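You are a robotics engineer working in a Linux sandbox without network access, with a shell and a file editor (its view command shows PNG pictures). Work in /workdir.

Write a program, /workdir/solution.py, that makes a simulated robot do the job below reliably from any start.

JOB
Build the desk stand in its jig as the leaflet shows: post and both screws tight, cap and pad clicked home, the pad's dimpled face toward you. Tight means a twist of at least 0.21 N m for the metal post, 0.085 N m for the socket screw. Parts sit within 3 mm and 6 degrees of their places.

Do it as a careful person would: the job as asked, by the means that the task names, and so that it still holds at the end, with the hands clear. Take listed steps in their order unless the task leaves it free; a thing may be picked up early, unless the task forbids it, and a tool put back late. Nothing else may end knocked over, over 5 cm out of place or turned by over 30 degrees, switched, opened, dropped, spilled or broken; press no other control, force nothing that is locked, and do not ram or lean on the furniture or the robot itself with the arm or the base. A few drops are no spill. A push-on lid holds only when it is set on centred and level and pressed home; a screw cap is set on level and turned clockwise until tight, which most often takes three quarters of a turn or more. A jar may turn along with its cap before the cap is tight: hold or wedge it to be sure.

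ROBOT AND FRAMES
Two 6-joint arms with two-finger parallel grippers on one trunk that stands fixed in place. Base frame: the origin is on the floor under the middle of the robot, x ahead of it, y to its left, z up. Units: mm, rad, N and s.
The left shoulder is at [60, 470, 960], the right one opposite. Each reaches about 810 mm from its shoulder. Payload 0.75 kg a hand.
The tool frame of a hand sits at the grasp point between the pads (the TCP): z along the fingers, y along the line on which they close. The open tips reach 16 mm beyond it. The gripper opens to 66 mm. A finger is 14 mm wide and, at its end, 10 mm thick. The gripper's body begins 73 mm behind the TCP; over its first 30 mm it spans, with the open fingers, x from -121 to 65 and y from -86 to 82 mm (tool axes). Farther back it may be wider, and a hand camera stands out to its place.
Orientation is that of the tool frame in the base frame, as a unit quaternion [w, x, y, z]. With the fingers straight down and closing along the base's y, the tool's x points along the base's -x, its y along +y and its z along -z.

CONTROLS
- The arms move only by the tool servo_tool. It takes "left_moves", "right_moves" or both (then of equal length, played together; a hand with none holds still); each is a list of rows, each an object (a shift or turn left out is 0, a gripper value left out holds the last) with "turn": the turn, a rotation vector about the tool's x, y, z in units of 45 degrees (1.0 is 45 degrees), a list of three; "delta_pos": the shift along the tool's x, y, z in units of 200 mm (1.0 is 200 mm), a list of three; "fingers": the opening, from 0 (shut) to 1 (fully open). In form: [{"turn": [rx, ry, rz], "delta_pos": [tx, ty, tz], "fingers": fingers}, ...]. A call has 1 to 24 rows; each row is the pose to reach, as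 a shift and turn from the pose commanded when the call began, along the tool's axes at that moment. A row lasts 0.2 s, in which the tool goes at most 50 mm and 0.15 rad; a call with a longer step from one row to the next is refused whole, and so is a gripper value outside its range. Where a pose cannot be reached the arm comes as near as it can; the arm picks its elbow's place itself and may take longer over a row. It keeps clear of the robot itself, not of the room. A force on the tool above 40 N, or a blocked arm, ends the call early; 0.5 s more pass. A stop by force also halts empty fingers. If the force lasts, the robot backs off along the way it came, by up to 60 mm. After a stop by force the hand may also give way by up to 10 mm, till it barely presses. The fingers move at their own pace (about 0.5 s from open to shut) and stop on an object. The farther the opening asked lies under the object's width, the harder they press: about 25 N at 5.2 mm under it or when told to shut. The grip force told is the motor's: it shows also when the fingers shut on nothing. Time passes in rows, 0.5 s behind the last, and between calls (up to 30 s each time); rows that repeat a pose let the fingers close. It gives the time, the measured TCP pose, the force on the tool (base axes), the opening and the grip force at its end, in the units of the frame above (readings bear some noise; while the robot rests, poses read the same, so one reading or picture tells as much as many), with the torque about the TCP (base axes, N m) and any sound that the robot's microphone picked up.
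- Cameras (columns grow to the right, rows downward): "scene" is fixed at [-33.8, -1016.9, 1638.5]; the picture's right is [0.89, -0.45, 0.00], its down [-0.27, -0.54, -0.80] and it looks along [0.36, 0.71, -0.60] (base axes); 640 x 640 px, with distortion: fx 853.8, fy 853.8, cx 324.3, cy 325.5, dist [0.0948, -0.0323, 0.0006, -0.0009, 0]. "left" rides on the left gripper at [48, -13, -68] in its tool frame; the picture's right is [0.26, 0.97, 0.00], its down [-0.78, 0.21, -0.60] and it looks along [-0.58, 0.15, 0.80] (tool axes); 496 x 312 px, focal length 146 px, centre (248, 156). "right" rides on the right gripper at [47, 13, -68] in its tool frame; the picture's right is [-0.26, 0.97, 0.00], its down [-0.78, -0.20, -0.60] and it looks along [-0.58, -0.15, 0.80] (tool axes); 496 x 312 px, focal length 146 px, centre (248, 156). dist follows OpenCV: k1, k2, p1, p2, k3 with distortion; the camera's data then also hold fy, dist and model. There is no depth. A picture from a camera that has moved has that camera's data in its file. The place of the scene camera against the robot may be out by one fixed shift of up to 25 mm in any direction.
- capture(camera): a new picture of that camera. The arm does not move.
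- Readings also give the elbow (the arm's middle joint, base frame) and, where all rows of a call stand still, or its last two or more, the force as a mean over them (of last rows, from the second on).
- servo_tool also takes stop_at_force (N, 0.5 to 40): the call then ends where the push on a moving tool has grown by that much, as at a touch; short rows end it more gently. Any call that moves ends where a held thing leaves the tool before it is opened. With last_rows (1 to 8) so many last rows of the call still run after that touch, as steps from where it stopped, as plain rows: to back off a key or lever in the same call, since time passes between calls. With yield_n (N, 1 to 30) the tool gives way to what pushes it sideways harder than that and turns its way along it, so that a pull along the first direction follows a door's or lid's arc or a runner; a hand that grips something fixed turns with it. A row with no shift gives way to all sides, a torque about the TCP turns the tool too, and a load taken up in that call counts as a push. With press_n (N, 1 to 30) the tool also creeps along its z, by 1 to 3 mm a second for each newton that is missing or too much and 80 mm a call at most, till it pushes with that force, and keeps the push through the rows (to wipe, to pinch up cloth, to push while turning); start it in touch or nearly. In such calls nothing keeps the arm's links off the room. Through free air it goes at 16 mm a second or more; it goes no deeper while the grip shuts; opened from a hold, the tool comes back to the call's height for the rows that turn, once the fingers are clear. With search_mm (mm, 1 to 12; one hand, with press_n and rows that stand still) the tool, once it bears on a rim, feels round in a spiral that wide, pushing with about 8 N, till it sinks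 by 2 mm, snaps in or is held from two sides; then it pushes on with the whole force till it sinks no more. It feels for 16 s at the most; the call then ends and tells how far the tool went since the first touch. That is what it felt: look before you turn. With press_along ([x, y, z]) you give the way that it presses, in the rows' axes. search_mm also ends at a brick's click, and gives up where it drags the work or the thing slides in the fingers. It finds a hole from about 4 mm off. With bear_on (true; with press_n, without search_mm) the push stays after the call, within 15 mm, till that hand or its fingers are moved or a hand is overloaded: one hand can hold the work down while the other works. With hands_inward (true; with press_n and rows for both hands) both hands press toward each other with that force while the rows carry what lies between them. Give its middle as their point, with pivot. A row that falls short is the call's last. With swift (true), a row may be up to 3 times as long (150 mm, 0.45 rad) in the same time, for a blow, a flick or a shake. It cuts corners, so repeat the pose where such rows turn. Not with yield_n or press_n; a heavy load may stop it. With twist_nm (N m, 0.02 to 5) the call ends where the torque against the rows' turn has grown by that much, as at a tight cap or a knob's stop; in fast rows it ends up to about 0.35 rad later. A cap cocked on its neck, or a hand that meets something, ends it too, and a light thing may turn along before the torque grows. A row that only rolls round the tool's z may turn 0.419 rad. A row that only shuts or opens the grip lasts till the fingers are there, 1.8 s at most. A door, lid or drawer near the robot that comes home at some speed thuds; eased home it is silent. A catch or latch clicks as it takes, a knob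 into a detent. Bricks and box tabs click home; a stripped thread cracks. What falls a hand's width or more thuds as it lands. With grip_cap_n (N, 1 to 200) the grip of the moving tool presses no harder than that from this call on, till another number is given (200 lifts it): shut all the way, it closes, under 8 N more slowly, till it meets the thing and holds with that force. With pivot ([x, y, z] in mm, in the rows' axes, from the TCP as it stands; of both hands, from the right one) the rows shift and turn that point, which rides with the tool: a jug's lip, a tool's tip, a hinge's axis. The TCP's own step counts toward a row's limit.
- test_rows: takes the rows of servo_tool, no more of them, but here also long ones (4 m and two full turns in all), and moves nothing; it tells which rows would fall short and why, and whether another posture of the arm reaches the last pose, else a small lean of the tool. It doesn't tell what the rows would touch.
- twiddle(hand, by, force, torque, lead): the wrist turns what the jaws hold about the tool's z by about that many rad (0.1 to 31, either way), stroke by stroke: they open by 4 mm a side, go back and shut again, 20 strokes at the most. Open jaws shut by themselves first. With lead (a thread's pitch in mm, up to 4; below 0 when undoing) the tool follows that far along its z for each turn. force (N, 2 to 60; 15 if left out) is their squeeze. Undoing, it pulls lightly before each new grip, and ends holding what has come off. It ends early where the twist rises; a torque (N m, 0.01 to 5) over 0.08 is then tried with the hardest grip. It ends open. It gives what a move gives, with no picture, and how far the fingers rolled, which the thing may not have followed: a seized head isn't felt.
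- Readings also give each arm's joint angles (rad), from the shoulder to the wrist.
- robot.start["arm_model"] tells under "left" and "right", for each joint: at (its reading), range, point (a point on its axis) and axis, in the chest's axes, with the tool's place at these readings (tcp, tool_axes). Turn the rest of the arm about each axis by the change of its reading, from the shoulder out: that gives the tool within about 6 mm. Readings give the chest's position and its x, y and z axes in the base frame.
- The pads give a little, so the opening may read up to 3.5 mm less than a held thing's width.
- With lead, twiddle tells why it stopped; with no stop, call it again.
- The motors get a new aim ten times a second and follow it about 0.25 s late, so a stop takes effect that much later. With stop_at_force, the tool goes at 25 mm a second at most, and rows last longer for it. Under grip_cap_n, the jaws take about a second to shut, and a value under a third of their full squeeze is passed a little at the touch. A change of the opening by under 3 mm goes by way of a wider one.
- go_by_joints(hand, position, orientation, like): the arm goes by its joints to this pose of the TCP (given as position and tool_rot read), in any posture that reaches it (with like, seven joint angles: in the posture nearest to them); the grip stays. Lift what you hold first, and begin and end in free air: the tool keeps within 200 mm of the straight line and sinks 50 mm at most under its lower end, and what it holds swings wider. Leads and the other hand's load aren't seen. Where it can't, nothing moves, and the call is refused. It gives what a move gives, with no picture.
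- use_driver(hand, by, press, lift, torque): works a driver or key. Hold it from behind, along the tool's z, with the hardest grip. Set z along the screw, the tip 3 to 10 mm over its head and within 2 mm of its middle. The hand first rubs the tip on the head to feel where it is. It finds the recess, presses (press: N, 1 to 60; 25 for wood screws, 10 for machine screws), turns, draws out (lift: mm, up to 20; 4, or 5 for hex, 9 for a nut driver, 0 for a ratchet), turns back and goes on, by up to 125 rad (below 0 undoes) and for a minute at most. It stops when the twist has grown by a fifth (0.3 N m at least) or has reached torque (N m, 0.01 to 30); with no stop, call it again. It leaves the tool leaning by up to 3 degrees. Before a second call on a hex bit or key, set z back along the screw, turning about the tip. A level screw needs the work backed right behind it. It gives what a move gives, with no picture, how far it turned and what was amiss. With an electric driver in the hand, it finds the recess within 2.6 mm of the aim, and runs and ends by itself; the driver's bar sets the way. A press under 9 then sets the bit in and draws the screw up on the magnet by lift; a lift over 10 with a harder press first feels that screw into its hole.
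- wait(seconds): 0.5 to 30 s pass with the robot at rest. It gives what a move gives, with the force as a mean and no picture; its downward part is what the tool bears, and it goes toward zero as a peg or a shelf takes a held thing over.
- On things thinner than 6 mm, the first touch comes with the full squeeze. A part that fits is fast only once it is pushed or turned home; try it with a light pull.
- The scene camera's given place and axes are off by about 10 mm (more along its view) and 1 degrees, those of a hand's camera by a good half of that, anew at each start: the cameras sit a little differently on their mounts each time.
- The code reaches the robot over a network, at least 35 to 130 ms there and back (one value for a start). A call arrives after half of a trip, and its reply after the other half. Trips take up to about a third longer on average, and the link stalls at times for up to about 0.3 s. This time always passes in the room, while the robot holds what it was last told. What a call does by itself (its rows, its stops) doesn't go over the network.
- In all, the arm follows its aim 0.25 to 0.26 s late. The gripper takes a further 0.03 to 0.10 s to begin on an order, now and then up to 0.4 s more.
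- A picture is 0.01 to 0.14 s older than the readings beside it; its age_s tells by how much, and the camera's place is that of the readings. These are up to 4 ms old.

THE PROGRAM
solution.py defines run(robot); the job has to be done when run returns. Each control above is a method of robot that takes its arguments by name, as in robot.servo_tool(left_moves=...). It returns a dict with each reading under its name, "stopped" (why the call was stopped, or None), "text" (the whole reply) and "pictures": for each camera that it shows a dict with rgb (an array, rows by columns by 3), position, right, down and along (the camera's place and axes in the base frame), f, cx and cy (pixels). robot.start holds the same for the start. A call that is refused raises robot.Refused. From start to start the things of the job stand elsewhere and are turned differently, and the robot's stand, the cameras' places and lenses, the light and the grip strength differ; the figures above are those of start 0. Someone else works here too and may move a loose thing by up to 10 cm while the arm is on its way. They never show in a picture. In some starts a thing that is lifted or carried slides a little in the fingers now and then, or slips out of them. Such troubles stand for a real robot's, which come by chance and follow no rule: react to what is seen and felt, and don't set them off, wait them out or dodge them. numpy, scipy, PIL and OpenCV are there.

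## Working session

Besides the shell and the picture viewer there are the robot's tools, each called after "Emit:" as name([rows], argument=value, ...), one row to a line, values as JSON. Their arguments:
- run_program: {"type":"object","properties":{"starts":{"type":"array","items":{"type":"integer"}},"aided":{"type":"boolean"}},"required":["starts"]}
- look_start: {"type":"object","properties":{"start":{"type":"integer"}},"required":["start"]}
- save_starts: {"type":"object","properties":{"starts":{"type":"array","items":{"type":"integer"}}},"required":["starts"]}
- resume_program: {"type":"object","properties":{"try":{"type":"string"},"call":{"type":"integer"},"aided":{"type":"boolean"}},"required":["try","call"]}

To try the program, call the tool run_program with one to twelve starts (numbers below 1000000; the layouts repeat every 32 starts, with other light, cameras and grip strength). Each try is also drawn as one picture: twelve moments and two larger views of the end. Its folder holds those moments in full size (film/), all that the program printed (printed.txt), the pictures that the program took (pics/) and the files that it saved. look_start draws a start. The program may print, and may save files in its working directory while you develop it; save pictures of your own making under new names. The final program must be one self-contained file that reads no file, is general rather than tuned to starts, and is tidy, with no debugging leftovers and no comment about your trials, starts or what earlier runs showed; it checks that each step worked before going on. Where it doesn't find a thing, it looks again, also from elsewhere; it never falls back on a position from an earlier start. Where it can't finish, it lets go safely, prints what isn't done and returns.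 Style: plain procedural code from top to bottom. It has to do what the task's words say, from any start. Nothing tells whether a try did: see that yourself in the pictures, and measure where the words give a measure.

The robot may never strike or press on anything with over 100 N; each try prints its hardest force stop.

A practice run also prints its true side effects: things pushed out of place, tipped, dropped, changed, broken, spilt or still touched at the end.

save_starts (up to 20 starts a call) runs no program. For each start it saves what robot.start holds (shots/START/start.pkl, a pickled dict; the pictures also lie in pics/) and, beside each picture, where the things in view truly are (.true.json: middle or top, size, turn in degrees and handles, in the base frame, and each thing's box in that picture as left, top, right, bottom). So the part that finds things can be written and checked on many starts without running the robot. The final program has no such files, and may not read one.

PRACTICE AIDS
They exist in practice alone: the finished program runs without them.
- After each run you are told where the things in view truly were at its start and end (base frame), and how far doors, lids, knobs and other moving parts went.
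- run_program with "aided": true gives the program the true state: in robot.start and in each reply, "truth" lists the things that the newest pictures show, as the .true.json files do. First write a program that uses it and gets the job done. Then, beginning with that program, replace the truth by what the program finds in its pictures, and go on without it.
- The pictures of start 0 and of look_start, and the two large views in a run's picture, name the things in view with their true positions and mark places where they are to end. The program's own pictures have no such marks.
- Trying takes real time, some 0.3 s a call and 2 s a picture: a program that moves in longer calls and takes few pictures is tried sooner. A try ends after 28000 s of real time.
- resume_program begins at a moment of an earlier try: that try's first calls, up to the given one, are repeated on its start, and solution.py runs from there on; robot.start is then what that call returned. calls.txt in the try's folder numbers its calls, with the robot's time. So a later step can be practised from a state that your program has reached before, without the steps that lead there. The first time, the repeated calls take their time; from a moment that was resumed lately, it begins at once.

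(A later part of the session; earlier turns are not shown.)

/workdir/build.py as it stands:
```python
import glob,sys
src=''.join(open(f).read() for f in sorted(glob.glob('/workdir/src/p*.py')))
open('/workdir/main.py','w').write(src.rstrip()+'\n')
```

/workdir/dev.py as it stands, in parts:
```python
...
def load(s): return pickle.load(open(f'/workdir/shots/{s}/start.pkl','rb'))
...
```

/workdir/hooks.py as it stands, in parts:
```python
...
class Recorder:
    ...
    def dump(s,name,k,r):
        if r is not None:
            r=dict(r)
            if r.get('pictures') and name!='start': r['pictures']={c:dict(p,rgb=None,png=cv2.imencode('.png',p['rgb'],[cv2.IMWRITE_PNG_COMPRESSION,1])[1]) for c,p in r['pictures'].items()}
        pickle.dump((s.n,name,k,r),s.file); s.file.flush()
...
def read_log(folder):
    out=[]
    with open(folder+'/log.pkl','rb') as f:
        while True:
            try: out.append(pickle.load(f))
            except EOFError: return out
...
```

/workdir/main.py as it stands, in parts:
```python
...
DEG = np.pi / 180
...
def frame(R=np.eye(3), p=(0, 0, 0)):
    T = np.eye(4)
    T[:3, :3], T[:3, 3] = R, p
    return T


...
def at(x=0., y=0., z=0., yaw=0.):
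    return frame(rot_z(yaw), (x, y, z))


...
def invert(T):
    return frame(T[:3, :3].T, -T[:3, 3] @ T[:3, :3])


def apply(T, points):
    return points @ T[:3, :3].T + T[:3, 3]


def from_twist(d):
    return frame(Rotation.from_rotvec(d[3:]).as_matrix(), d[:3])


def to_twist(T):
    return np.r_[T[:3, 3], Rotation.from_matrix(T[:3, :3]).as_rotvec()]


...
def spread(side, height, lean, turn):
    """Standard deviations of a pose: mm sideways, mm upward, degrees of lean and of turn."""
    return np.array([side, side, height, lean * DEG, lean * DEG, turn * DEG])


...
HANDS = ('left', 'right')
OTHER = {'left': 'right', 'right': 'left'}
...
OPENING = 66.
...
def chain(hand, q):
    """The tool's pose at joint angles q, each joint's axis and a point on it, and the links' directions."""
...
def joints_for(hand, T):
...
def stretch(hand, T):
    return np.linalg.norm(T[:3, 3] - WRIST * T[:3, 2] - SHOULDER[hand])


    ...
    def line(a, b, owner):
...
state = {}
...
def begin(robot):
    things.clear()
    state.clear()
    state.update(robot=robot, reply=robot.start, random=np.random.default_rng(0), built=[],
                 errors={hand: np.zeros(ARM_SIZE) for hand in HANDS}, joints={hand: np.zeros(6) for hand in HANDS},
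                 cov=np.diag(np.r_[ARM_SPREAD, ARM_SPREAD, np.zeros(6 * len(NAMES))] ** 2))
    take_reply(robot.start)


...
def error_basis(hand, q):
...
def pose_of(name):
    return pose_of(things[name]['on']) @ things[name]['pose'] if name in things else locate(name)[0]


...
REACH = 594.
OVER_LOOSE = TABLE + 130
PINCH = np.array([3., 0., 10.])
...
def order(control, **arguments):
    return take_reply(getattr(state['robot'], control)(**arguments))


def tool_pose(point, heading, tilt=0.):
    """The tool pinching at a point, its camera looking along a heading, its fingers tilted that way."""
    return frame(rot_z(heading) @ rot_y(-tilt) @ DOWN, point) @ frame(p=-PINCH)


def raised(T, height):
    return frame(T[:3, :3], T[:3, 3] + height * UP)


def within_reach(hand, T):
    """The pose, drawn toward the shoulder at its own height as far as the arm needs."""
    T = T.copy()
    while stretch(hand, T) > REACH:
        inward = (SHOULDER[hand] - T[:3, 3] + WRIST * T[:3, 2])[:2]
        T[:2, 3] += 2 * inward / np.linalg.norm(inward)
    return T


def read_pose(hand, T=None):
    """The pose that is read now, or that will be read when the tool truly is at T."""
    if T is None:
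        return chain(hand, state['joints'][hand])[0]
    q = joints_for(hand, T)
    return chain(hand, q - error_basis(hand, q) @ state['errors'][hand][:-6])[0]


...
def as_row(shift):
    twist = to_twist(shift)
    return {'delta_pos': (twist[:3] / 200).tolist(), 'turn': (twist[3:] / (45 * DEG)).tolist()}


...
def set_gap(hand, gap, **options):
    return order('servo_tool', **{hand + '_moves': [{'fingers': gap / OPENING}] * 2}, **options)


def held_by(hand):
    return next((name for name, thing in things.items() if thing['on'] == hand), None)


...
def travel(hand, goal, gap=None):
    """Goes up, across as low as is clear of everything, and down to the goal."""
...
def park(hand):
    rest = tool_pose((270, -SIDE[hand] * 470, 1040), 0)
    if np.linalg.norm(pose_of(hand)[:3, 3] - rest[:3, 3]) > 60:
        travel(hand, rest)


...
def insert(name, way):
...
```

Emit:
run_program(starts=[0,3])

```text
start 0: the program ran to its end; ended at 151 s after 174 calls; force stops 3, the hardest at 46 N; side effects: none; picture: runs/012_start0/film.png
truly, at the start (base frame, mm): foot plate middle [363.0, 71.0, 776.0], turned 0.0 degrees; steel weight middle [525.0, 226.0, 769.0], turned -91.0 degrees; steel weight middle [522.0, 131.0, 769.0], turned -91.0 degrees; base dome middle [404.0, 213.0, 766.0], turned 24.0 degrees; grip sleeve middle [627.0, 192.0, 790.0], turned 33.0 degrees; arm collar middle [376.0, -308.0, 765.0], turned -114.0 degrees; swivel arm middle [553.0, -270.0, 766.0], turned 162.0 degrees; pad holder middle [461.0, -293.0, 766.0], turned 103.0 degrees; nylon washer middle [558.0, 54.0, 767.0], turned -90.0 degrees; brass cup washer middle [558.0, -32.0, 769.0], turned -90.0 degrees; nylon washer middle [558.0, 11.0, 767.0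], turned -90.0 degrees; brass cup washer middle [558.0, -75.0, 769.0], turned -90.0 degrees; metal post middle [445.0, 314.0, 805.0], turned 137.0 degrees; post cap middle [432.0, -410.0, 757.0], turned -170.0 degrees; sample charging pad middle [585.0, -443.0, 820.0], turned -91.0 degrees; socket screw middle [596.0, 127.0, 759.0], turned -139.0 degrees
truly, at the end (base frame, mm): foot plate middle [363.0, 71.0, 776.0], turned 0.0 degrees; steel weight middle [525.0, 226.0, 769.0], turned -91.0 degrees; steel weight middle [522.0, 131.0, 769.0], turned -91.0 degrees; base dome middle [404.0, 213.0, 766.0], turned 24.0 degrees; grip sleeve middle [627.0, 192.0, 790.0], turned 33.0 degrees; arm collar middle [376.0, -308.0, 765.0], turned -114.0 degrees; swivel arm middle [553.0, -270.0, 766.0], turned 162.0 degrees; pad holder middle [461.0, -293.0, 766.0], turned 103.0 degrees; nylon washer middle [558.0, 54.0, 767.0], turned -90.0 degrees; brass cup washer middle [558.0, -32.0, 769.0], turned -90.0 degrees; nylon washer middle [558.0, 11.0, 767.0], turned -90.0 degrees; brass cup washer middle [558.0, -75.0, 769.0], turned -90.0 degrees; metal post middle [445.0, 314.0, 805.0], turned 137.0 degrees; post cap middle [432.0, -410.0, 757.0], turned -170.0 degrees; sample charging pad middle [585.0, -443.0, 820.0], turned -91.0 degrees; socket screw middle [497.0, 27.0, 759.0], turned -169.0 degrees

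start 3: the program ran to its end; ended at 158 s after 174 calls; force stops 1, the hardest at 43 N; side effects: none; picture: runs/012_start3/film.png
truly, at the start (base frame, mm): foot plate middle [317.0, 69.0, 776.0], turned -61.0 degrees; steel weight middle [478.0, 196.0, 769.0], turned -88.0 degrees; steel weight middle [481.0, 101.0, 769.0], turned -88.0 degrees; base dome middle [362.0, 226.0, 766.0], turned 138.0 degrees; grip sleeve middle [666.0, 180.0, 790.0], turned -136.0 degrees; arm collar middle [296.0, -354.0, 765.0], turned -107.0 degrees; swivel arm middle [279.0, -94.0, 766.0], turned 77.0 degrees; pad holder middle [324.0, -482.0, 766.0], turned -161.0 degrees; nylon washer middle [543.0, -61.0, 767.0], turned -95.0 degrees; brass cup washer middle [535.0, -147.0, 769.0], turned -95.0 degrees; nylon washer middle [539.0, -104.0, 767.0], turned -95.0 degrees; brass cup washer middle [531.0, -190.0, 769.0], turned -95.0 degrees; metal post middle [561.0, 263.0, 805.0], turned 8.0 degrees; post cap middle [394.0, -341.0, 757.0], turned -92.0 degrees; sample charging pad middle [551.0, -434.0, 820.0], turned -89.0 degrees; socket screw middle [566.0, 106.0, 759.0], turned -64.0 degrees
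truly, at the end (base frame, mm): foot plate middle [317.0, 69.0, 776.0], turned -61.0 degrees; steel weight middle [478.0, 196.0, 769.0], turned -88.0 degrees; steel weight middle [481.0, 101.0, 769.0], turned -88.0 degrees; base dome middle [362.0, 226.0, 766.0], turned 138.0 degrees; grip sleeve middle [666.0, 180.0, 790.0], turned -136.0 degrees; arm collar middle [296.0, -354.0, 765.0], turned -107.0 degrees; swivel arm middle [279.0, -94.0, 766.0], turned 77.0 degrees; pad holder middle [324.0, -482.0, 766.0], turned -161.0 degrees; brass cup washer middle [535.0, -147.0, 769.0], turned -95.0 degrees; nylon washer middle [539.0, -104.0, 767.0], turned -95.0 degrees; brass cup washer middle [531.0, -190.0, 769.0], turned -95.0 degrees; metal post middle [561.0, 263.0, 805.0], turned 8.0 degrees; post cap middle [394.0, -341.0, 757.0], turned -92.0 degrees; sample charging pad middle [551.0, -434.0, 820.0], turned -89.0 degrees; socket screw middle [458.0, -55.0, 759.0], turned -167.0 degrees; fastener board middle [533.0, -166.0, 761.0], turned -95.0 degrees
```

```bash
cd /workdir; export OPENBLAS_NUM_THREADS=1; grep -n -i "stop" runs/012_start0/calls.txt | head -5 | cut -c1-250; python -c "import matplotlib; print(matplotlib.__version__)"; cat > t7.py <<'E'
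from dbg import *
W=np.full((8*150,6*260,3),255,np.uint8); row=0
for s in (0,3):
  for hand,p,D in pickle.load(open(f'runs/012_start{s}/id.pkl','rb')):
    c=np.array([d[0] for d in D]); q=np.array([d[1] for d in D]); 
    for j in range(6):
        x=(c[:,j]-c[0,j])/DEG; y=(q[:,j]-c[:,j])/DEG; ox,oy=j*260+130,row*150+75
        for g in (-2,-1,0,1,2): cv2.line(W,(ox-120,oy-g*30),(ox+120,oy-g*30),(220,220,220) if g else (120,120,120))
        P=np.c_[ox+x*45,oy-np.clip(y,-2.4,2.4)*30].astype(np.int32)
        cv2.polylines(W,[P[:31]],False,(255,0,0),1,cv2.LINE_AA); cv2.polylines(W,[P[30:]],False,(0,0,255),1,cv2.LINE_AA)
        for u in P: cv2.circle(W,tuple(map(int,u)),2,(0,0,0),-1)
    cv2.putText(W,f'{s} {hand} {p}',(2,row*150+12),0,.4,(0,120,0)); row+=1
cv2.imwrite('v/a.png',W[...,::-1])
E
python t7.py
```

```text
Traceback (most recent call last):
  File "<string>", line 1, in <module>
    import matplotlib; print(matplotlib.__version__)
    ^^^^^^^^^^^^^^^^^
ModuleNotFoundError: No module named 'matplotlib'
```

View /workdir/v/a.png

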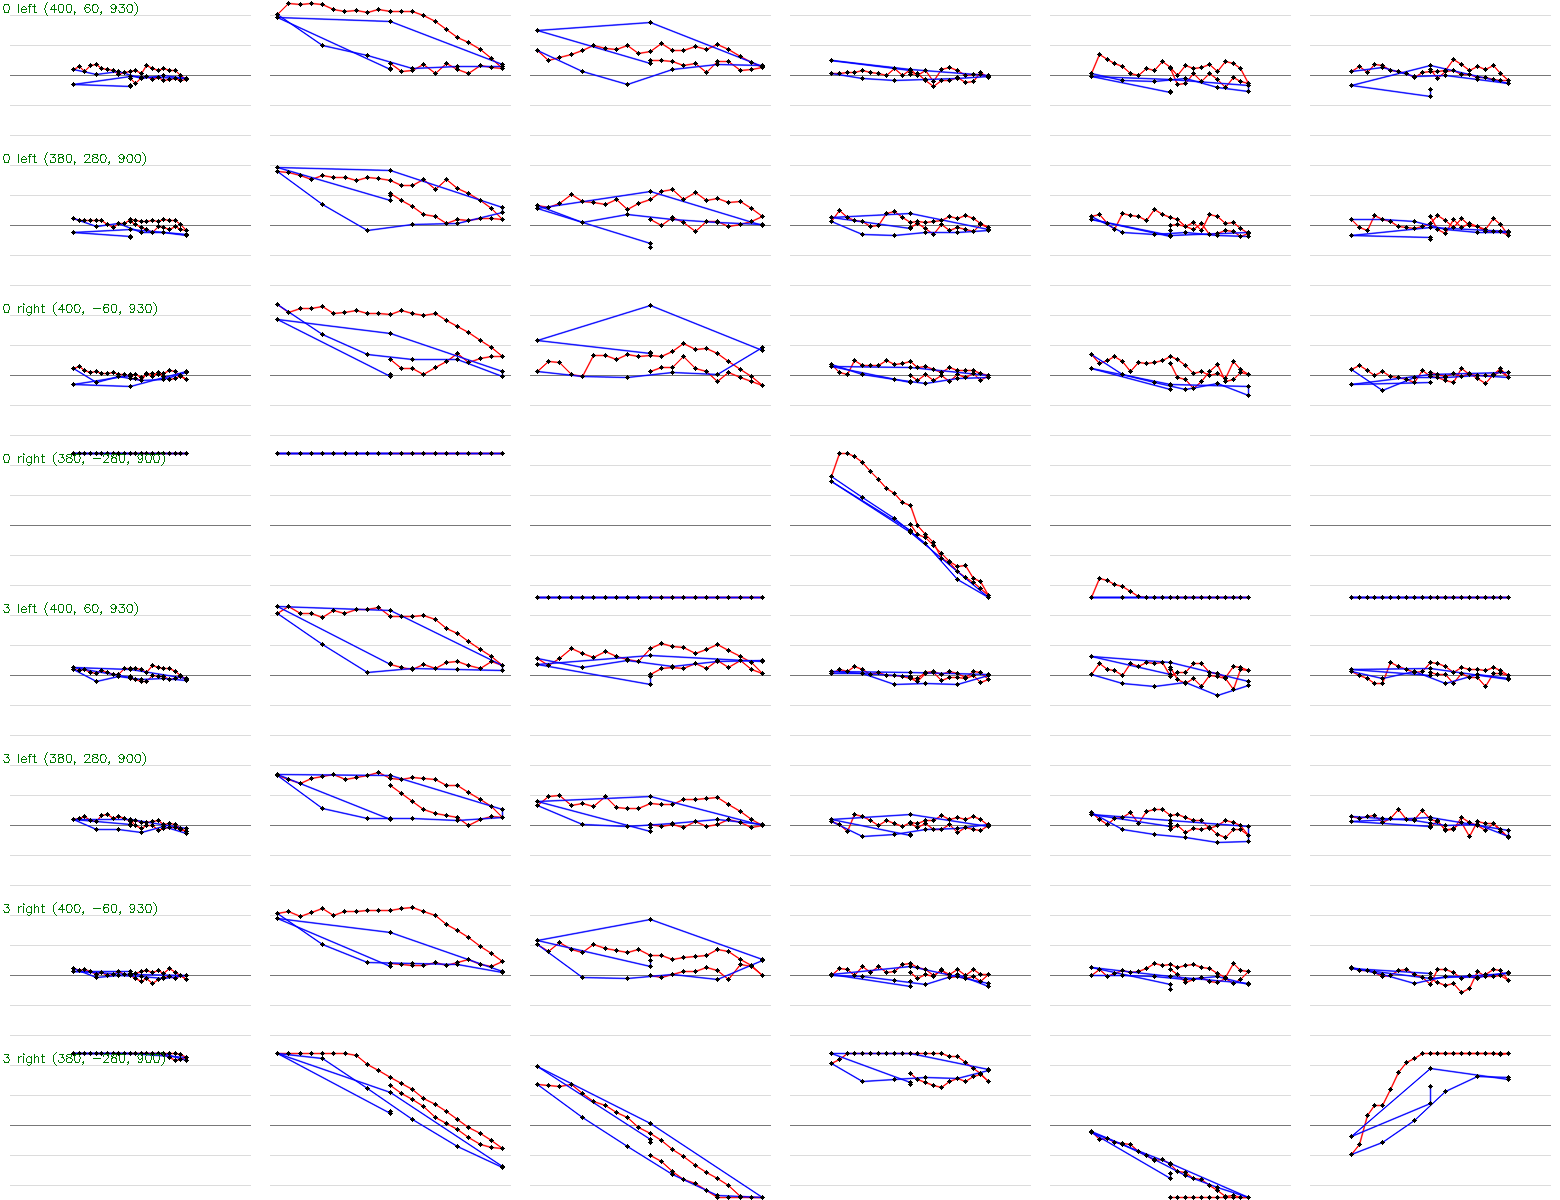

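```bash
cd /workdir; export OPENBLAS_NUM_THREADS=1; cat > t7.py <<'E'
from dbg import *
hand,p,D=pickle.load(open(f'runs/012_start0/id.pkl','rb'))[0]
for a,b in zip(D[8:],D[9:]): print(((b[0]-a[0])/DEG)[1].round(2),(b[1]-a[1])/DEG,(np.delete(b[2]-a[2],2))/DEG,b[3],b[4],b[5])
E
python t7.py; sed -n 3,6p runs/012_start0/calls.txt | cut -c1-300
```

```text
0.25 [0.06 0.19 0.29 0.48 0.04 0.16] [0.   0.29 0.17 0.57 0.   0.11] [1.1, -1.2, 2.4] [-0.05, -0.02, 0.0] 11.1
0.25 [0.17 0.23 0.32 0.   0.12 0.17] [0.23 0.23 0.29 0.   0.23 0.11] [0.3, -0.5, 2.3] [-0.1, -0.18, -0.05] 11.9
-0.25 [-0.    0.08 -0.07 -0.07  0.32  0.06] [ 0.    0.    0.   -0.17  0.29  0.11] [-0.2, -0.6, 1.0] [0.11, 0.09, 0.02] 12.8
-0.25 [ 0.03  0.04 -0.07 -0.17 -0.01  0.09] [ 0.    0.    0.   -0.11 -0.11  0.  ] [-2.6, 3.1, -0.6] [-0.02, 0.05, 0.01] 13.6
-0.25 [-0.13 -0.02  0.01 -0.22 -0.12 -0.31] [-0.11  0.    0.   -0.11 -0.06 -0.23] [-1.8, 1.3, -1.0] [0.17, 0.08, 0.03] 14.4
-0.25 [-0.07 -0.08 -0.1  -0.02 -0.49 -0.06] [-0.11  0.   -0.17 -0.11 -0.4  -0.11] [-0.4, 0.3, -0.7] [0.1, 0.17, 0.02] 15.2
-0.25 [-0.19  0.02 -0.42 -0.07  0.03 -0.32] [-0.17  0.   -0.4   0.    0.   -0.17] [-1.2, 1.5, -2.1] [0.01, 0.08, 0.02] 16.0
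-0.25 [-0.06  0.01 -0.14 -0.26 -0.26  0.03] [ 0.    0.   -0.11 -0.29 -0.23 -0.11] [-0.7, 1.3, -2.6] [0.09, 0.14, 0.0] 16.8
-0.25 [-0.03 -0.03 -0.38 -0.55 -0.21  0.  ] [-0.11  0.   -0.4  -0.52 -0.29 -0.11] [3.5, -3.7, -2.4] [0.17, 0.13, 0.0] 17.6
-0.25 [-0.39 -0.12 -0.28  0.18 -0.09 -0.56] [-0.29 -0.11 -0.29  0.11  0.   -0.4 ] [0.1, -1.3, -4.2] [0.04, -0.04, 0.0] 18.4
-0.25 [-0.03 -0.26  0.01 -0.33 -0.5  -0.21] [-0.11 -0.17 -0.11 -0.4  -0.4  -0.29] [0.9, -1.7, -3.6] [0.14, 0.06, -0.03] 19.4
-0.25 [-0.15 -0.25 -0.54  0.02  0.11 -0.18] [-0.11 -0.34 -0.29  0.11 -0.11 -0.17] [2.2, -3.4, -2.7] [0.14, 0.12, 0.02] 20.2
-0.25 [-0.16 -0.17 -0.3  -0.39  0.03 -0.2 ] [-0.06 -0.17 -0.29 -0.4   0.   -0.11] [1.0, -1.5, -3.0] [0.02, 0.05, 0.04] 21.2
-0.25 [-0.19 -0.37  0.01  0.08 -0.48 -0.36] [-0.34 -0.23 -0.34  0.11 -0.17 -0.4 ] [0.5, -2.0, -3.2] [0.13, 0.13, 0.02] 22.0
-0.25 [ 0.01 -0.17 -0.39 -0.43 -0.12 -0.02] [ 0.   -0.29 -0.17 -0.4  -0.34  0.  ] [2.7, -3.2, -3.5] [0.16, 0.14, -0.01] 22.8
-0.25 [-0.1  -0.27 -0.2  -0.11 -0.4  -0.11] [-0.06 -0.29 -0.29 -0.11 -0.29 -0.23] [2.6, -4.8, -1.8] [0.18, 0.05, 0.02] 23.7
-0.25 [-0.07 -0.2  -0.14 -0.12 -0.11 -0.15] [ 0.   -0.23 -0.11 -0.23 -0.17  0.  ] [1.0, -0.6, -4.3] [-0.02, 0.02, 0.0] 24.5
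-0.25 [-0.01 -0.1  -0.43 -0.14  0.06 -0.02] [-0.11 -0.06 -0.29  0.    0.   -0.06] [1.0, -1.6, -3.9] [0.2, 0.12, -0.01] 25.3
-0.25 [-0.14 -0.19 -0.4  -0.23 -0.08 -0.13] [-0.11 -0.23 -0.52 -0.4   0.   -0.11] [0.4, -1.4, -4.0] [0.0, 0.1, 0.04] 26.1
-0.25 [-0.31 -0.31 -0.32 -0.17 -0.05 -0.43] [-0.29 -0.29 -0.29 -0.17  0.   -0.4 ] [1.0, -1.3, -3.2] [0.13, 0.18, 0.04] 26.9
-0.25 [ 0.01 -0.2  -0.37 -0.2   0.02  0.01] [ 0.   -0.23 -0.34 -0.11 -0.11  0.  ] [0.8, -0.7, -3.3] [0.12, 0.06, 0.03] 27.7
-0.25 [-0.22 -0.63  0.09 -0.18 -0.81 -0.35] [-0.23 -0.57  0.   -0.17 -0.8  -0.29] [4.9, -5.0, -1.0] [0.1, 0.17, -0.01] 28.5
1.0 [ 0.33 -0.02  0.29  0.53  0.45  0.83] [ 0.34 -0.11  0.4   0.57  0.4   0.69] [1.8, -1.7, 0.6] [-0.11, -0.18, -0.04] 29.5
1.0 [0.59 0.66 0.57 0.61 0.66 0.4 ] [0.57 0.8  0.4  0.52 0.8  0.52] [0.5, -1.1, 1.1] [-0.14, -0.16, -0.04] 30.3
1.0 [0.29 0.58 1.5  0.74 0.82 0.73] [0.29 0.52 1.6  0.8  0.69 0.57] [1.3, 0.0, 2.0] [-0.02, -0.07, -0.03] 31.1
1.0 [0.59 1.06 1.17 0.75 0.39 0.57] [0.63 0.97 1.2  0.8  0.4  0.63] [-1.3, 1.0, 0.9] [-0.11, -0.19, -0.02] 32.0
1.0 [0.38 0.99 0.96 0.76 0.56 0.55] [0.4  1.15 0.8  0.69 0.69 0.69] [0.1, 0.4, 1.1] [-0.1, -0.16, -0.05] 32.8
0.0 [ 0.02  0.07 -0.02  0.03  0.2   0.01] [0.   0.06 0.   0.11 0.23 0.  ] [-0.7, 0.4, 2.5] [-0.11, -0.17, -0.02] 33.6
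-2.5 [-1.19 -1.08 -1.03 -1.54 -1.53 -1.14] [-1.2  -1.09 -0.97 -1.6  -1.49 -1.2 ] [0.8, -1.3, -2.5] [0.1, 0.19, 0.02] 34.4
-2.5 [-1.53 -2.35 -2.78 -1.46 -1.67 -2.42] [-1.49 -2.41 -2.81 -1.49 -1.72 -2.29] [0.2, -1.2, -3.0] [0.13, 0.15, 0.04] 35.3
2.5 [1.2  0.78 1.4  1.41 1.2  1.37] [1.2  0.8  1.38 1.38 1.2  1.26] [-0.8, 0.6, 1.6] [-0.1, -0.17, -0.03] 36.1
0.0 [ 0.02  0.01  0.09 -0.07  0.05  0.26] [0.   0.   0.11 0.   0.   0.23] [0.7, 0.2, 2.3] [-0.19, -0.13, 0.02] 36.9
3 3.9 s servo_tool
4 4.7 s servo_tool
5 5.5 s servo_tool
6 6.3 s servo_tool
```

```bash
cd /workdir
cat > solution.py <<'E'
import sys,os; os.environ['OPENBLAS_NUM_THREADS']='1'; sys.path.insert(0,'/workdir')
import main as M, hooks, pickle
from main import *
def run(robot):
    begin(hooks.Recorder(robot)); out=[]; rng=np.random.default_rng(1); hand='left'
    C=np.array([0,1.1,.5,0,0,0])*DEG
    def sync(T):
        x,y,z,w=Rotation.from_matrix(T[:3,:3]).as_quat()
        order('go_by_joints',hand=hand,position=T[:3,3].tolist(),orientation=[w,x,y,z]); state['aim']=T
    def steer(tag,*qs,**k):
        q0=state['joints'][hand].copy(); Ts=[chain(hand,q)[0] for q in qs]
        r=order('servo_tool',**{hand+'_moves':[as_row(invert(state['aim'])@T) for T in Ts]},**k); state['aim']=Ts[-1]
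        out.append((tag,q0,np.array(qs),state['joints'][hand].copy(),np.array(r[hand+'_joint angles']),r[hand+'_force'],r[hand+'_moment'],r['stopped']))
    park('right')
    T=tool_pose((420,70,930),-40*DEG,12*DEG); travel(hand,T); sync(T)
    q=lambda: state['joints'][hand]
    home=q().copy()
    for i in range(150):
        steer('centre',q()-C)
        u=rng.uniform(.1,1,6)*np.sign(home-q()+rng.normal(0,.3*DEG,6))*np.array([.6,0,0,.9,.9,.9])*DEG
        if i%3==0: steer('step',q()-C+u)
        elif i%3==1: steer('pulse',q()-C+1.5*u,q()-C+.3*u)
        else: steer('dither',*[q()-C+.7*u+a*np.sign(u)*np.array([.6,0,0,1,1,1])*DEG for a in (.6,-.5,.4,-.3,.2,-.1,0)])
    set_gap(hand,0)
    T=tool_pose((330,330,790),0,0); sync(raised(T,150)); sync(T)
    for i in range(12):
        steer('down',q()-C+np.array([0,1.5,0,0,0,0])*DEG)
    for rep in range(2):
      for a in (2,3,4,5):
        steer('press',q()-C+np.array([0,a,0,0,0,0])*DEG)
      home=q().copy()
      for i in range(20):
        steer('press',home-C+(np.array([0,4.5,2,0,0,0])+rng.uniform(-1,1,6)*np.array([1,1.5,1.5,1,1,1]))*DEG)
    steer('up',home-C); steer('up',home-C-np.array([0,4,0,0,0,0])*DEG)
    pickle.dump(out,open('id.pkl','wb'))
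E
```

```text
(no output)
```

Emit:
run_program(starts=[0])

```text
start 0: the program crashed; ended at 354 s after 343 calls; force stops 1, the hardest at 54 N; side effects: ds post is still touched; picture: runs/013_start0/film.png
truly, at the start (base frame, mm): foot plate middle [363.0, 71.0, 776.0], turned 0.0 degrees; steel weight middle [525.0, 226.0, 769.0], turned -91.0 degrees; steel weight middle [522.0, 131.0, 769.0], turned -91.0 degrees; base dome middle [404.0, 213.0, 766.0], turned 24.0 degrees; grip sleeve middle [627.0, 192.0, 790.0], turned 33.0 degrees; arm collar middle [376.0, -308.0, 765.0], turned -114.0 degrees; swivel arm middle [553.0, -270.0, 766.0], turned 162.0 degrees; pad holder middle [461.0, -293.0, 766.0], turned 103.0 degrees; nylon washer middle [558.0, 54.0, 767.0], turned -90.0 degrees; brass cup washer middle [558.0, -32.0, 769.0], turned -90.0 degrees; nylon washer middle [558.0, 11.0, 767.0], turned -90.0 degrees; brass cup washer middle [558.0, -75.0, 769.0], turned -90.0 degrees; metal post middle [445.0, 314.0, 805.0], turned 137.0 degrees; post cap middle [432.0, -410.0, 757.0], turned -170.0 degrees; sample charging pad middle [585.0, -443.0, 820.0], turned -91.0 degrees; socket screw middle [596.0, 127.0, 759.0], turned -139.0 degrees
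truly, at the end (base frame, mm): foot plate middle [363.0, 71.0, 776.0], turned 0.0 degrees; steel weight middle [525.0, 226.0, 769.0], turned -91.0 degrees; steel weight middle [522.0, 131.0, 769.0], turned -91.0 degrees; base dome middle [404.0, 213.0, 766.0], turned 24.0 degrees; grip sleeve middle [627.0, 192.0, 790.0], turned 33.0 degrees; arm collar middle [376.0, -308.0, 765.0], turned -114.0 degrees; swivel arm middle [553.0, -270.0, 766.0], turned 162.0 degrees; pad holder middle [461.0, -293.0, 766.0], turned 103.0 degrees; brass cup washer middle [558.0, -75.0, 769.0], turned -90.0 degrees; metal post middle [445.0, 316.0, 806.0], turned 139.0 degrees; post cap middle [432.0, -410.0, 757.0], turned -170.0 degrees; sample charging pad middle [585.0, -443.0, 820.0], turned -91.0 degrees; socket screw middle [497.0, 27.0, 759.0], turned -169.0 degrees; green test lead middle [426.0, 382.0, 752.0]; blue test lead middle [426.0, 470.0, 752.0]; green small plug middle [538.0, 362.0, 753.0], turned -90.0 degrees
Traceback (most recent call last):
  File "solution.py", line 30, in run
    steer('press',q()-C+np.array([0,a,0,0,0,0])*DEG)
    ~~~~~^^^^^^^^^^^^^^^^^^^^^^^^^^^^^^^^^^^^^^^^^^^
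  File "solution.py", line 12, in steer
    r=order('servo_tool',**{hand+'_moves':[as_row(invert(state['aim'])@T) for T in Ts]},**k); state['aim']=Ts[-1]
  File "/workdir/main.py", line 672, in order
    return take_reply(getattr(state['robot'], control)(**arguments))
                      ~~~~~~~~~~~~~~~~~~~~~~~~~~~~~~~~^^^^^^^^^^^^^
  File "/workdir/hooks.py", line 17, in call
    try: r=getattr(s.robot,name)(**k)
           ~~~~~~~~~~~~~~~~~~~~~^^^^^
Refused: row 1 steps farther than a row can; nothing moved
```

```bash
cd /workdir; export OPENBLAS_NUM_THREADS=1; cat > t7.py <<'E'
from dbg import *
import hooks
def P(r,h):
    w,x,y,z=r[h+'_tool_rot']; return frame(Rotation.from_quat([x,y,z,w]).as_matrix(),r[h+'_position'])
def steps(f,h):
    aim=None; out=[]
    for n,name,k,r in hooks.read_log(f)[1:]:
        if 'refused' in r: continue
        q=np.delete(r[h+'_joint angles'],2); qp=joints_for(h,P(r,h))
        if name=='go_by_joints' and k['hand']==h:
            w,x,y,z=k['orientation']; aim=frame(Rotation.from_quat([x,y,z,w]).as_matrix(),k['position'])
        elif name=='servo_tool' and h+'_moves' in k and aim is not None:
            Ts=[aim@from_twist(np.r_[np.array(w.get('delta_pos',[0,0,0]))*200,np.array(w.get('turn',[0,0,0]))*45*DEG]) for w in k[h+'_moves']]; aim=Ts[-1]
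            out.append(dict(n=n,aims=np.array([joints_for(h,T) for T in Ts]),q0=q0,q=qp,dq=q-last,r=r,raw=q))
        last=q; q0=qp
    return out
if __name__=='__main__':
  S=steps('runs/013_start0','left'); C=np.array([0,1.1,.5,0,0,0])*DEG
  print('centre moves rms',np.std([s['dq'] for s in S[2:300:2]],0)/DEG,'pose-vs-raw',np.std([s['q']-s['raw'] for s in S[:300]],0)/DEG,np.mean([s['q']-s['raw'] for s in S[:300]],0))
  W=np.full((3*260,6*260,3),255,np.uint8)
  for i,s in enumerate(S[1:300:2]):
    m=i%3; u=(s['aims'][0 if m<2 else -1]-s['q0']+C)/DEG
    for j in range(6):
        ox,oy=j*260+130,m*260+130
        if i<3:
            for g in (-1,-.5,0,.5,1): cv2.line(W,(ox-120,oy-int(g*90)),(ox+120,oy-int(g*90)),(220,220,220)); cv2.line(W,(ox-int(g*90),oy-120),(ox-int(g*90),oy+120),(220,220,220))
        cv2.circle(W,(int(ox+u[j]*90),int(oy-s['dq'][j]/DEG*90)),2,(0,0,0),-1)
  cv2.imwrite('v/a.png',W)
  for s in S[300:]: print(s['n'],(s['aims'][-1]-s['q'])/DEG,s['r']['left_position'],s['r']['left_force'],s['r']['stopped'])
E
python t7.py
```

```text
centre moves rms [0.03 0.02 0.05 0.05 0.08 0.07] pose-vs-raw [0.04 0.06 0.08 0.06 0.08 0.07] [ 0. -0.  0. -0. -0.  0.]
304 [-0.11 -1.01 -0.65  0.03  0.23  0.05] [415.3, 66.9, 950.9] [1.3, -1.0, 0.9] None
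307 [ 0.03 -0.09 -0.46 -0.01 -0.06  0.03] [331.6, 330.8, 797.4] [-3.6, 0.4, 2.4] None
308 [ 0.04 -0.03 -0.51 -0.09  0.08  0.11] [330.7, 331.3, 795.1] [-2.0, 1.3, 1.0] None
309 [-0.07  0.12 -0.5   0.17 -0.03 -0.09] [329.9, 331.7, 793.6] [-1.9, 0.4, 2.6] None
310 [-0.04 -0.19 -0.47  0.08 -0.11  0.01] [328.2, 332.5, 790.6] [-4.4, 1.0, 1.2] None
311 [-0.01 -0.02 -0.47  0.08 -0.02  0.04] [327.3, 333.1, 788.5] [-3.2, 1.4, 2.2] None
312 [ 0.08 -0.03 -0.45 -0.17 -0.08  0.11] [326.3, 333.7, 786.4] [-2.1, 0.9, 2.1] None
313 [-0.02 -0.34 -0.51  0.08  0.09 -0.08] [324.5, 334.7, 782.5] [-4.6, 2.6, 1.7] None
314 [-0.03 -0.29 -0.48  0.07 -0.   -0.09] [322.7, 335.6, 779.0] [-4.4, 2.8, 1.7] None
315 [ 0.06 -0.12 -0.44 -0.16  0.26  0.19] [322.4, 335.7, 776.4] [-1.6, 0.9, 2.8] None
316 [-0.05 -0.1  -0.5   0.07  0.09 -0.22] [321.2, 336.2, 773.8] [-5.5, 2.8, 4.6] None
317 [ 0.02  0.22 -0.24 -0.03  0.17 -0.42] [323.1, 335.3, 773.5] [-4.9, 3.8, 8.3] None
318 [ 0.01  0.23 -0.15 -0.1  -0.02 -0.25] [324.9, 334.2, 773.5] [-5.0, 2.3, 9.8] None
319 [ 0.01  0.59 -0.01  0.07  0.17 -0.5 ] [328.1, 332.8, 773.1] [-5.7, 2.5, 15.7] None
320 [-0.04  1.4   0.22  0.16  0.5  -0.74] [333.3, 330.3, 772.2] [-6.6, 2.3, 21.4] None
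321 [-0.01  2.31  0.28  0.27  0.62 -0.92] [339.2, 327.8, 771.0] [-6.9, 3.7, 28.6] None
322 [-0.03  2.57  0.41  0.15  0.11 -0.28] [342.0, 326.5, 766.1] [-6.4, 3.5, 38.2] None
323 [ 1.03  4.39  2.27 -0.33 -0.76  0.62] [341.1, 327.3, 766.7] [-0.7, -0.3, 0.5] stopped in row 1 (left hand): the force on the tool passed its limit at 54 N (the readings are from after the stop); the commanded pose is now the measured one
324 [ 0.84  4.18  1.89 -1.12 -0.46  0.84] [350.8, 323.2, 771.0] [-4.4, 1.2, 0.1] None
325 [ 0.96  3.51  2.24 -0.8  -0.98  0.91] [353.0, 325.8, 771.3] [-0.3, 0.1, -2.6] None
326 [ 1.12  4.14  2.6  -0.38 -1.08  0.23] [350.9, 321.0, 771.4] [-1.5, 0.5, 2.0] None
327 [ 0.72  4.26  2.98 -0.63 -0.18  0.54] [351.7, 329.7, 770.9] [3.8, -1.7, 4.0] None
328 [ 1.21  3.62  2.34 -0.77 -1.1   0.67] [354.5, 321.6, 773.6] [-2.7, 0.9, -2.8] None
329 [ 0.96  3.61  2.92 -0.23 -0.61  0.45] [355.9, 325.8, 774.2] [1.5, -0.8, -1.7] None
330 [ 1.47  3.77  3.23 -0.34 -0.84  0.2 ] [346.4, 329.6, 774.2] [5.5, -1.5, 1.2] None
331 [ 0.79  4.31  2.53 -0.79 -1.16  0.86] [360.2, 326.0, 776.7] [-4.7, 2.3, 2.0] None
332 [ 1.01  3.04  3.24 -1.12 -0.96  1.09] [354.6, 328.9, 775.6] [6.6, -3.3, -4.6] None
333 [ 1.1   3.27  2.93 -0.16 -0.46  0.61] [352.0, 324.4, 775.7] [1.6, -1.1, -3.5] None
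334 [ 0.96  4.92  2.78  0.01 -0.82  0.14] [356.6, 323.1, 773.8] [-4.1, 2.5, 10.8] None
335 [ 1.06  3.54  3.48 -1.04 -0.93  0.59] [357.6, 323.8, 772.8] [3.7, -2.6, 2.5] None
336 [ 0.89  4.    3.29 -0.89 -0.55  1.19] [354.7, 325.6, 772.7] [5.0, -1.9, 5.4] None
337 [ 1.17  3.47  3.   -0.26 -0.45 -0.13] [350.8, 323.8, 774.3] [4.2, -1.0, -1.3] None
338 [ 1.13  4.95  2.21 -0.32 -0.86  0.21] [354.5, 320.6, 773.9] [-5.1, 3.4, 7.4] None
339 [ 1.18  4.69  3.4  -0.12  0.09 -0.22] [354.1, 322.6, 773.8] [3.8, 0.1, 8.7] None
340 [ 0.91  3.06  2.94 -0.56 -0.82  0.46] [355.3, 325.9, 773.2] [6.3, -4.8, -3.4] None
341 [ 0.7   4.37  3.79 -0.24 -0.37  1.  ] [354.8, 326.2, 772.9] [4.6, -4.1, 10.4] None
342 [ 0.98  5.02  3.72 -0.73  0.11  1.65] [353.9, 331.6, 773.1] [5.0, -2.7, 12.9] None
```

View /workdir/v/a.png

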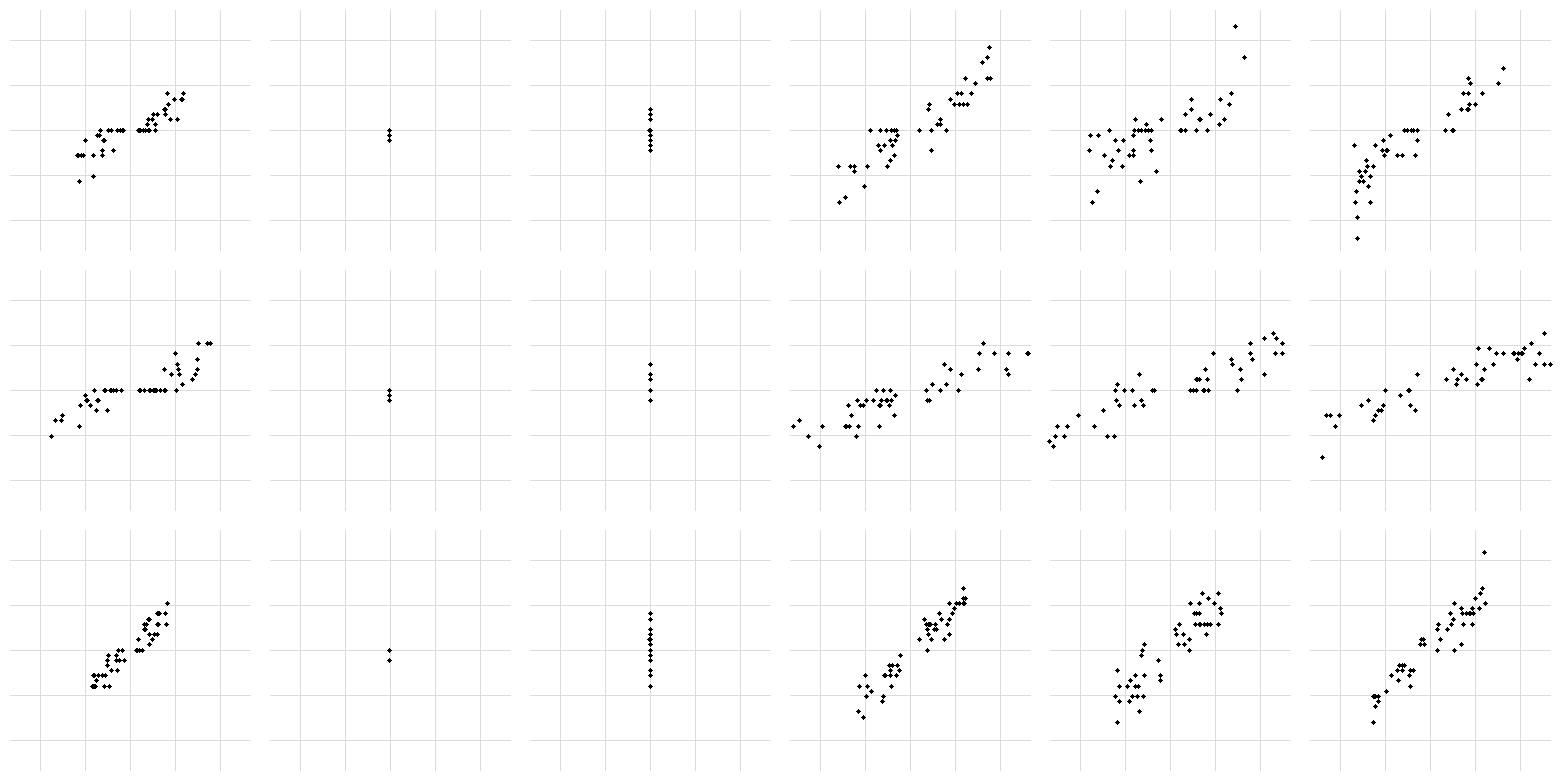

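```bash
cd /workdir; export OPENBLAS_NUM_THREADS=1; python - <<'E'
p='src/p4_motion.py'; s=open(p).read()
a=s.index("def read_pose("); b=s.index("def held_by(")
s=s[:a]+'''def readings_for(hand, T):
    """The joint readings at which the tool truly is at T."""
    q = joints_for(hand, T)
    return q - error_basis(hand, q) @ state['errors'][hand][:-6]


def leg(hand, start, end, pace):
    """Poses along a straight line, turning as the joints would, a row apart."""
    q0, q1 = joints_for(hand, start), joints_for(hand, end)
    count = int(1 + max(np.linalg.norm(end[:3, 3] - start[:3, 3]) / pace, abs(q1 - q0).max() / .13))
    return [frame(chain(hand, q0 + s * (q1 - q0))[0][:3, :3], start[:3, 3] + s * (end[:3, 3] - start[:3, 3]))
            for s in np.arange(1, count + 1) / count]


def take_command(hand):
    """Commands the arm to where it rests, so that its command is known from here on."""
    T = within_reach(hand, chain(hand, state['joints'][hand] - LAG)[0], REACH + 6)
    order('go_by_joints', hand=hand, position=T[:3, 3].tolist(), like=list(state['reply'][hand + '_joint angles']),
          orientation=np.roll(Rotation.from_matrix(T[:3, :3]).as_quat(), 1).tolist())
    state['command'][hand] = T


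def steer(hand, aims, gap=None):
    """Commands the joints through a list of aims. Gives False where the arm was stopped."""
    if state['command'][hand] is None:
        take_command(hand)
    poses = [state['command'][hand]]
    for q in aims:
        T = within_reach(hand, chain(hand, q)[0], REACH + 6)
        start, step = poses[-1], to_twist(invert(poses[-1]) @ T)
        count = int(1 + max(np.linalg.norm(step[:3]) / 49, np.linalg.norm(step[3:]) / .147))
        poses += [start @ from_twist(step * (k + 1) / count) for k in range(count)]
    for first in range(1, len(poses), 24):
        shifts = [to_twist(invert(poses[first - 1]) @ T) for T in poses[first:first + 24]]
        rows = [{'delta_pos': (d[:3] / 200).tolist(), 'turn': (d[3:] / (45 * DEG)).tolist()} for d in shifts]
        if gap is not None:
            rows[0]['fingers'] = gap / OPENING
        if order('servo_tool', **{hand + '_moves': rows})['stopped']:
            state['command'][hand] = None
            return False
    state['command'][hand] = poses[-1]
    return True


def move(hand, *goals, pace=40., gap=None):
    """Takes the tool through true poses along straight lines, easing into the last."""
    poses = [pose_of(hand)]
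    for goal in goals:
        poses += leg(hand, poses[-1], goal, pace)
    path = [readings_for(hand, T) for T in poses]
    path[-1:] = [path[-1] + share * (path[-2] - path[-1]) for share in (.35, .1, 0)]
    aims, edge = [], np.zeros(6)
    for before, q in zip(path, path[1:]):
        edge = np.clip(edge + 8 * (q - before), -BAND, BAND)
        aims.append(q - LAG + edge)
    return steer(hand, aims, gap)


def joint_effects(hand, point):
    """How a point that rides on the hand shifts and turns with each joint."""
    _, axes, points, _ = chain(hand, state['joints'][hand])
    return np.c_[np.cross(axes, point - points), axes].T


def joint_steps(hand, goal, spot, slack):
    """Joint steps toward a goal. Every joint that moves adds scatter, so only those move that are worth it."""
    T = pose_of(hand)
    J = joint_effects(hand, apply(T, spot)) / slack[:, None]
    miss = np.r_[apply(goal, spot) - apply(T, spot), Rotation.from_matrix(goal[:3, :3] @ T[:3, :3].T).as_rotvec()] / slack
    options = [chosen * np.linalg.lstsq(J * chosen, miss, rcond=1e-6)[0] for chosen in np.mgrid[(slice(2),) * 6].reshape(6, -1).T]
    return min(options, key=lambda d: ((miss - J @ d) ** 2).sum() + ((J * SCATTER * (d != 0)) ** 2).sum())


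def settle(hand, goal, spot=PINCH, slack=spread(.6, 1.5, 1.2, 1.2), tries=6):
    """Nudges a spot on the tool to where the goal has it, until no nudge is worth making."""
    owed = np.zeros(6)
    for _ in range(tries):
        q, steps = state['joints'][hand], joint_steps(hand, goal, spot, slack)
        if not steps.any():
            return True
        owed *= owed * steps > 0
        aim = q - LAG + np.sign(steps) * BAND + steps + owed
        if not steer(hand, [aim - steps / 2, aim]):
            break
        owed = np.clip(owed + .6 * (q + steps - state['joints'][hand]) * (steps != 0), -.5 * DEG, .5 * DEG)
    return False


def set_gap(hand, gap, **options):
    return order('servo_tool', **{hand + '_moves': [{'fingers': gap / OPENING}] * 2}, **options)


'''+s[b:]
s=s.replace("def within_reach(hand, T):","def within_reach(hand, T, reach=REACH):").replace("while stretch(hand, T) > REACH:","while stretch(hand, T) > reach:")
s=s.replace("OVER_LOOSE = ","""# Friction lets each joint rest within a band round its command plus a lag; a move scatters; the servos are springs.
LAG = np.array([0, 1.15, .55, 0, 0, 0]) * DEG
BAND = np.array([.15, .9, .3, .15, .25, .25]) * DEG
SCATTER = np.array([.1, .13, .2, .12, .13, .15]) * DEG
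STIFFNESS = np.array([43, 265, 227, 78, 37, 10]) * 1000.
OVER_LOOSE = """,1)
open(p,'w').write(s)
p='src/p2_filter.py'; s=open(p).read()
s=s.replace("built=[],","built=[], command=dict.fromkeys(HANDS),")
open(p,'w').write(s)
E
python build.py
cat > solution.py <<'E'
import sys,os; os.environ['OPENBLAS_NUM_THREADS']='1'; sys.path.insert(0,'/workdir')
import main as M, hooks, pickle
from main import *
np.set_printoptions(suppress=True,precision=2,linewidth=170)
def run(robot):
    begin(hooks.Recorder(robot)); rng=np.random.default_rng(1); R=state['robot']
    for hand,p,h,t in (('left',(420,60,940),-40,12),('right',(380,-330,940),20,0)):
        park(OTHER[hand]); T=tool_pose(p,h*DEG,t*DEG); E=[]
        for i in range(12):
            G=at(*rng.normal(0,5,3))@T
            move(hand,within_reach(hand,at(*rng.normal(0,20,2),50)@G)); move(hand,raised(G,10),G,pace=15); e0=apply(pose_of(hand),PINCH)-apply(G,PINCH); n=R.n
            settle(hand,G); e1=apply(pose_of(hand),PINCH)-apply(G,PINCH); n=R.n-n
            G2=raised(G,e1[2]-6); settle(hand,G2,tries=1); e2=apply(pose_of(hand),PINCH)-apply(G2,PINCH)
            E.append(np.r_[e0,n,e1,e2])
        print(hand,'mean',np.mean(E,0),'\nsd',np.std(E,0))
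        a=pose_of(hand); t=state['reply']['time']; take_command(hand); print('sync',to_twist(invert(a)@pose_of(hand)),state['reply']['time']-t)
E
```

```text
(no output)
```

Emit:
run_program(starts=[0])

```text
start 0: the program ran to its end; ended at 224 s after 181 calls; force stops 0; side effects: none; picture: runs/014_start0/film.png
truly, at the start (base frame, mm): foot plate middle [363.0, 71.0, 776.0], turned 0.0 degrees; steel weight middle [525.0, 226.0, 769.0], turned -91.0 degrees; steel weight middle [522.0, 131.0, 769.0], turned -91.0 degrees; base dome middle [404.0, 213.0, 766.0], turned 24.0 degrees; grip sleeve middle [627.0, 192.0, 790.0], turned 33.0 degrees; arm collar middle [376.0, -308.0, 765.0], turned -114.0 degrees; swivel arm middle [553.0, -270.0, 766.0], turned 162.0 degrees; pad holder middle [461.0, -293.0, 766.0], turned 103.0 degrees; nylon washer middle [558.0, 54.0, 767.0], turned -90.0 degrees; brass cup washer middle [558.0, -32.0, 769.0], turned -90.0 degrees; nylon washer middle [558.0, 11.0, 767.0], turned -90.0 degrees; brass cup washer middle [558.0, -75.0, 769.0], turned -90.0 degrees; metal post middle [445.0, 314.0, 805.0], turned 137.0 degrees; post cap middle [432.0, -410.0, 757.0], turned -170.0 degrees; sample charging pad middle [585.0, -443.0, 820.0], turned -91.0 degrees; socket screw middle [596.0, 127.0, 759.0], turned -139.0 degrees
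truly, at the end (base frame, mm): foot plate middle [363.0, 71.0, 776.0], turned 0.0 degrees; steel weight middle [525.0, 226.0, 769.0], turned -91.0 degrees; steel weight middle [522.0, 131.0, 769.0], turned -91.0 degrees; base dome middle [404.0, 213.0, 766.0], turned 24.0 degrees; grip sleeve middle [627.0, 192.0, 790.0], turned 33.0 degrees; arm collar middle [376.0, -308.0, 765.0], turned -114.0 degrees; swivel arm middle [553.0, -270.0, 766.0], turned 162.0 degrees; pad holder middle [461.0, -293.0, 766.0], turned 103.0 degrees; brass cup washer middle [558.0, -75.0, 769.0], turned -90.0 degrees; metal post middle [445.0, 314.0, 805.0], turned 137.0 degrees; post cap middle [432.0, -410.0, 757.0], turned -170.0 degrees; sample charging pad middle [585.0, -443.0, 820.0], turned -91.0 degrees; socket screw middle [596.0, 127.0, 759.0], turned -139.0 degrees; hex key middle [523.0, -426.0, 770.0], turned -91.0 degrees; tool board middle [552.0, -443.0, 775.0], turned -91.0 degrees; bottom shell middle [385.0, -609.0, 771.0], turned 0.0 degrees
left mean [ 0.61 -0.21  0.13  3.92  0.01 -0.09 -0.1   0.12 -0.01 -0.04] 
sd [0.62 0.55 1.31 2.06 0.2  0.37 0.62 0.53 0.62 1.62]
sync [ 0.36  0.1   0.03  0.    0.   -0.  ] 0.7999999999999972
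right mean [ 1.34  0.67  1.2   4.67 -0.12  0.22  0.34  0.29  0.45  1.13] 
sd [0.6  0.72 0.76 1.89 0.39 0.35 1.16 0.43 0.51 0.82]
sync [ 0.8  -0.14 -0.19 -0.    0.   -0.  ] 0.8000000000000114
```

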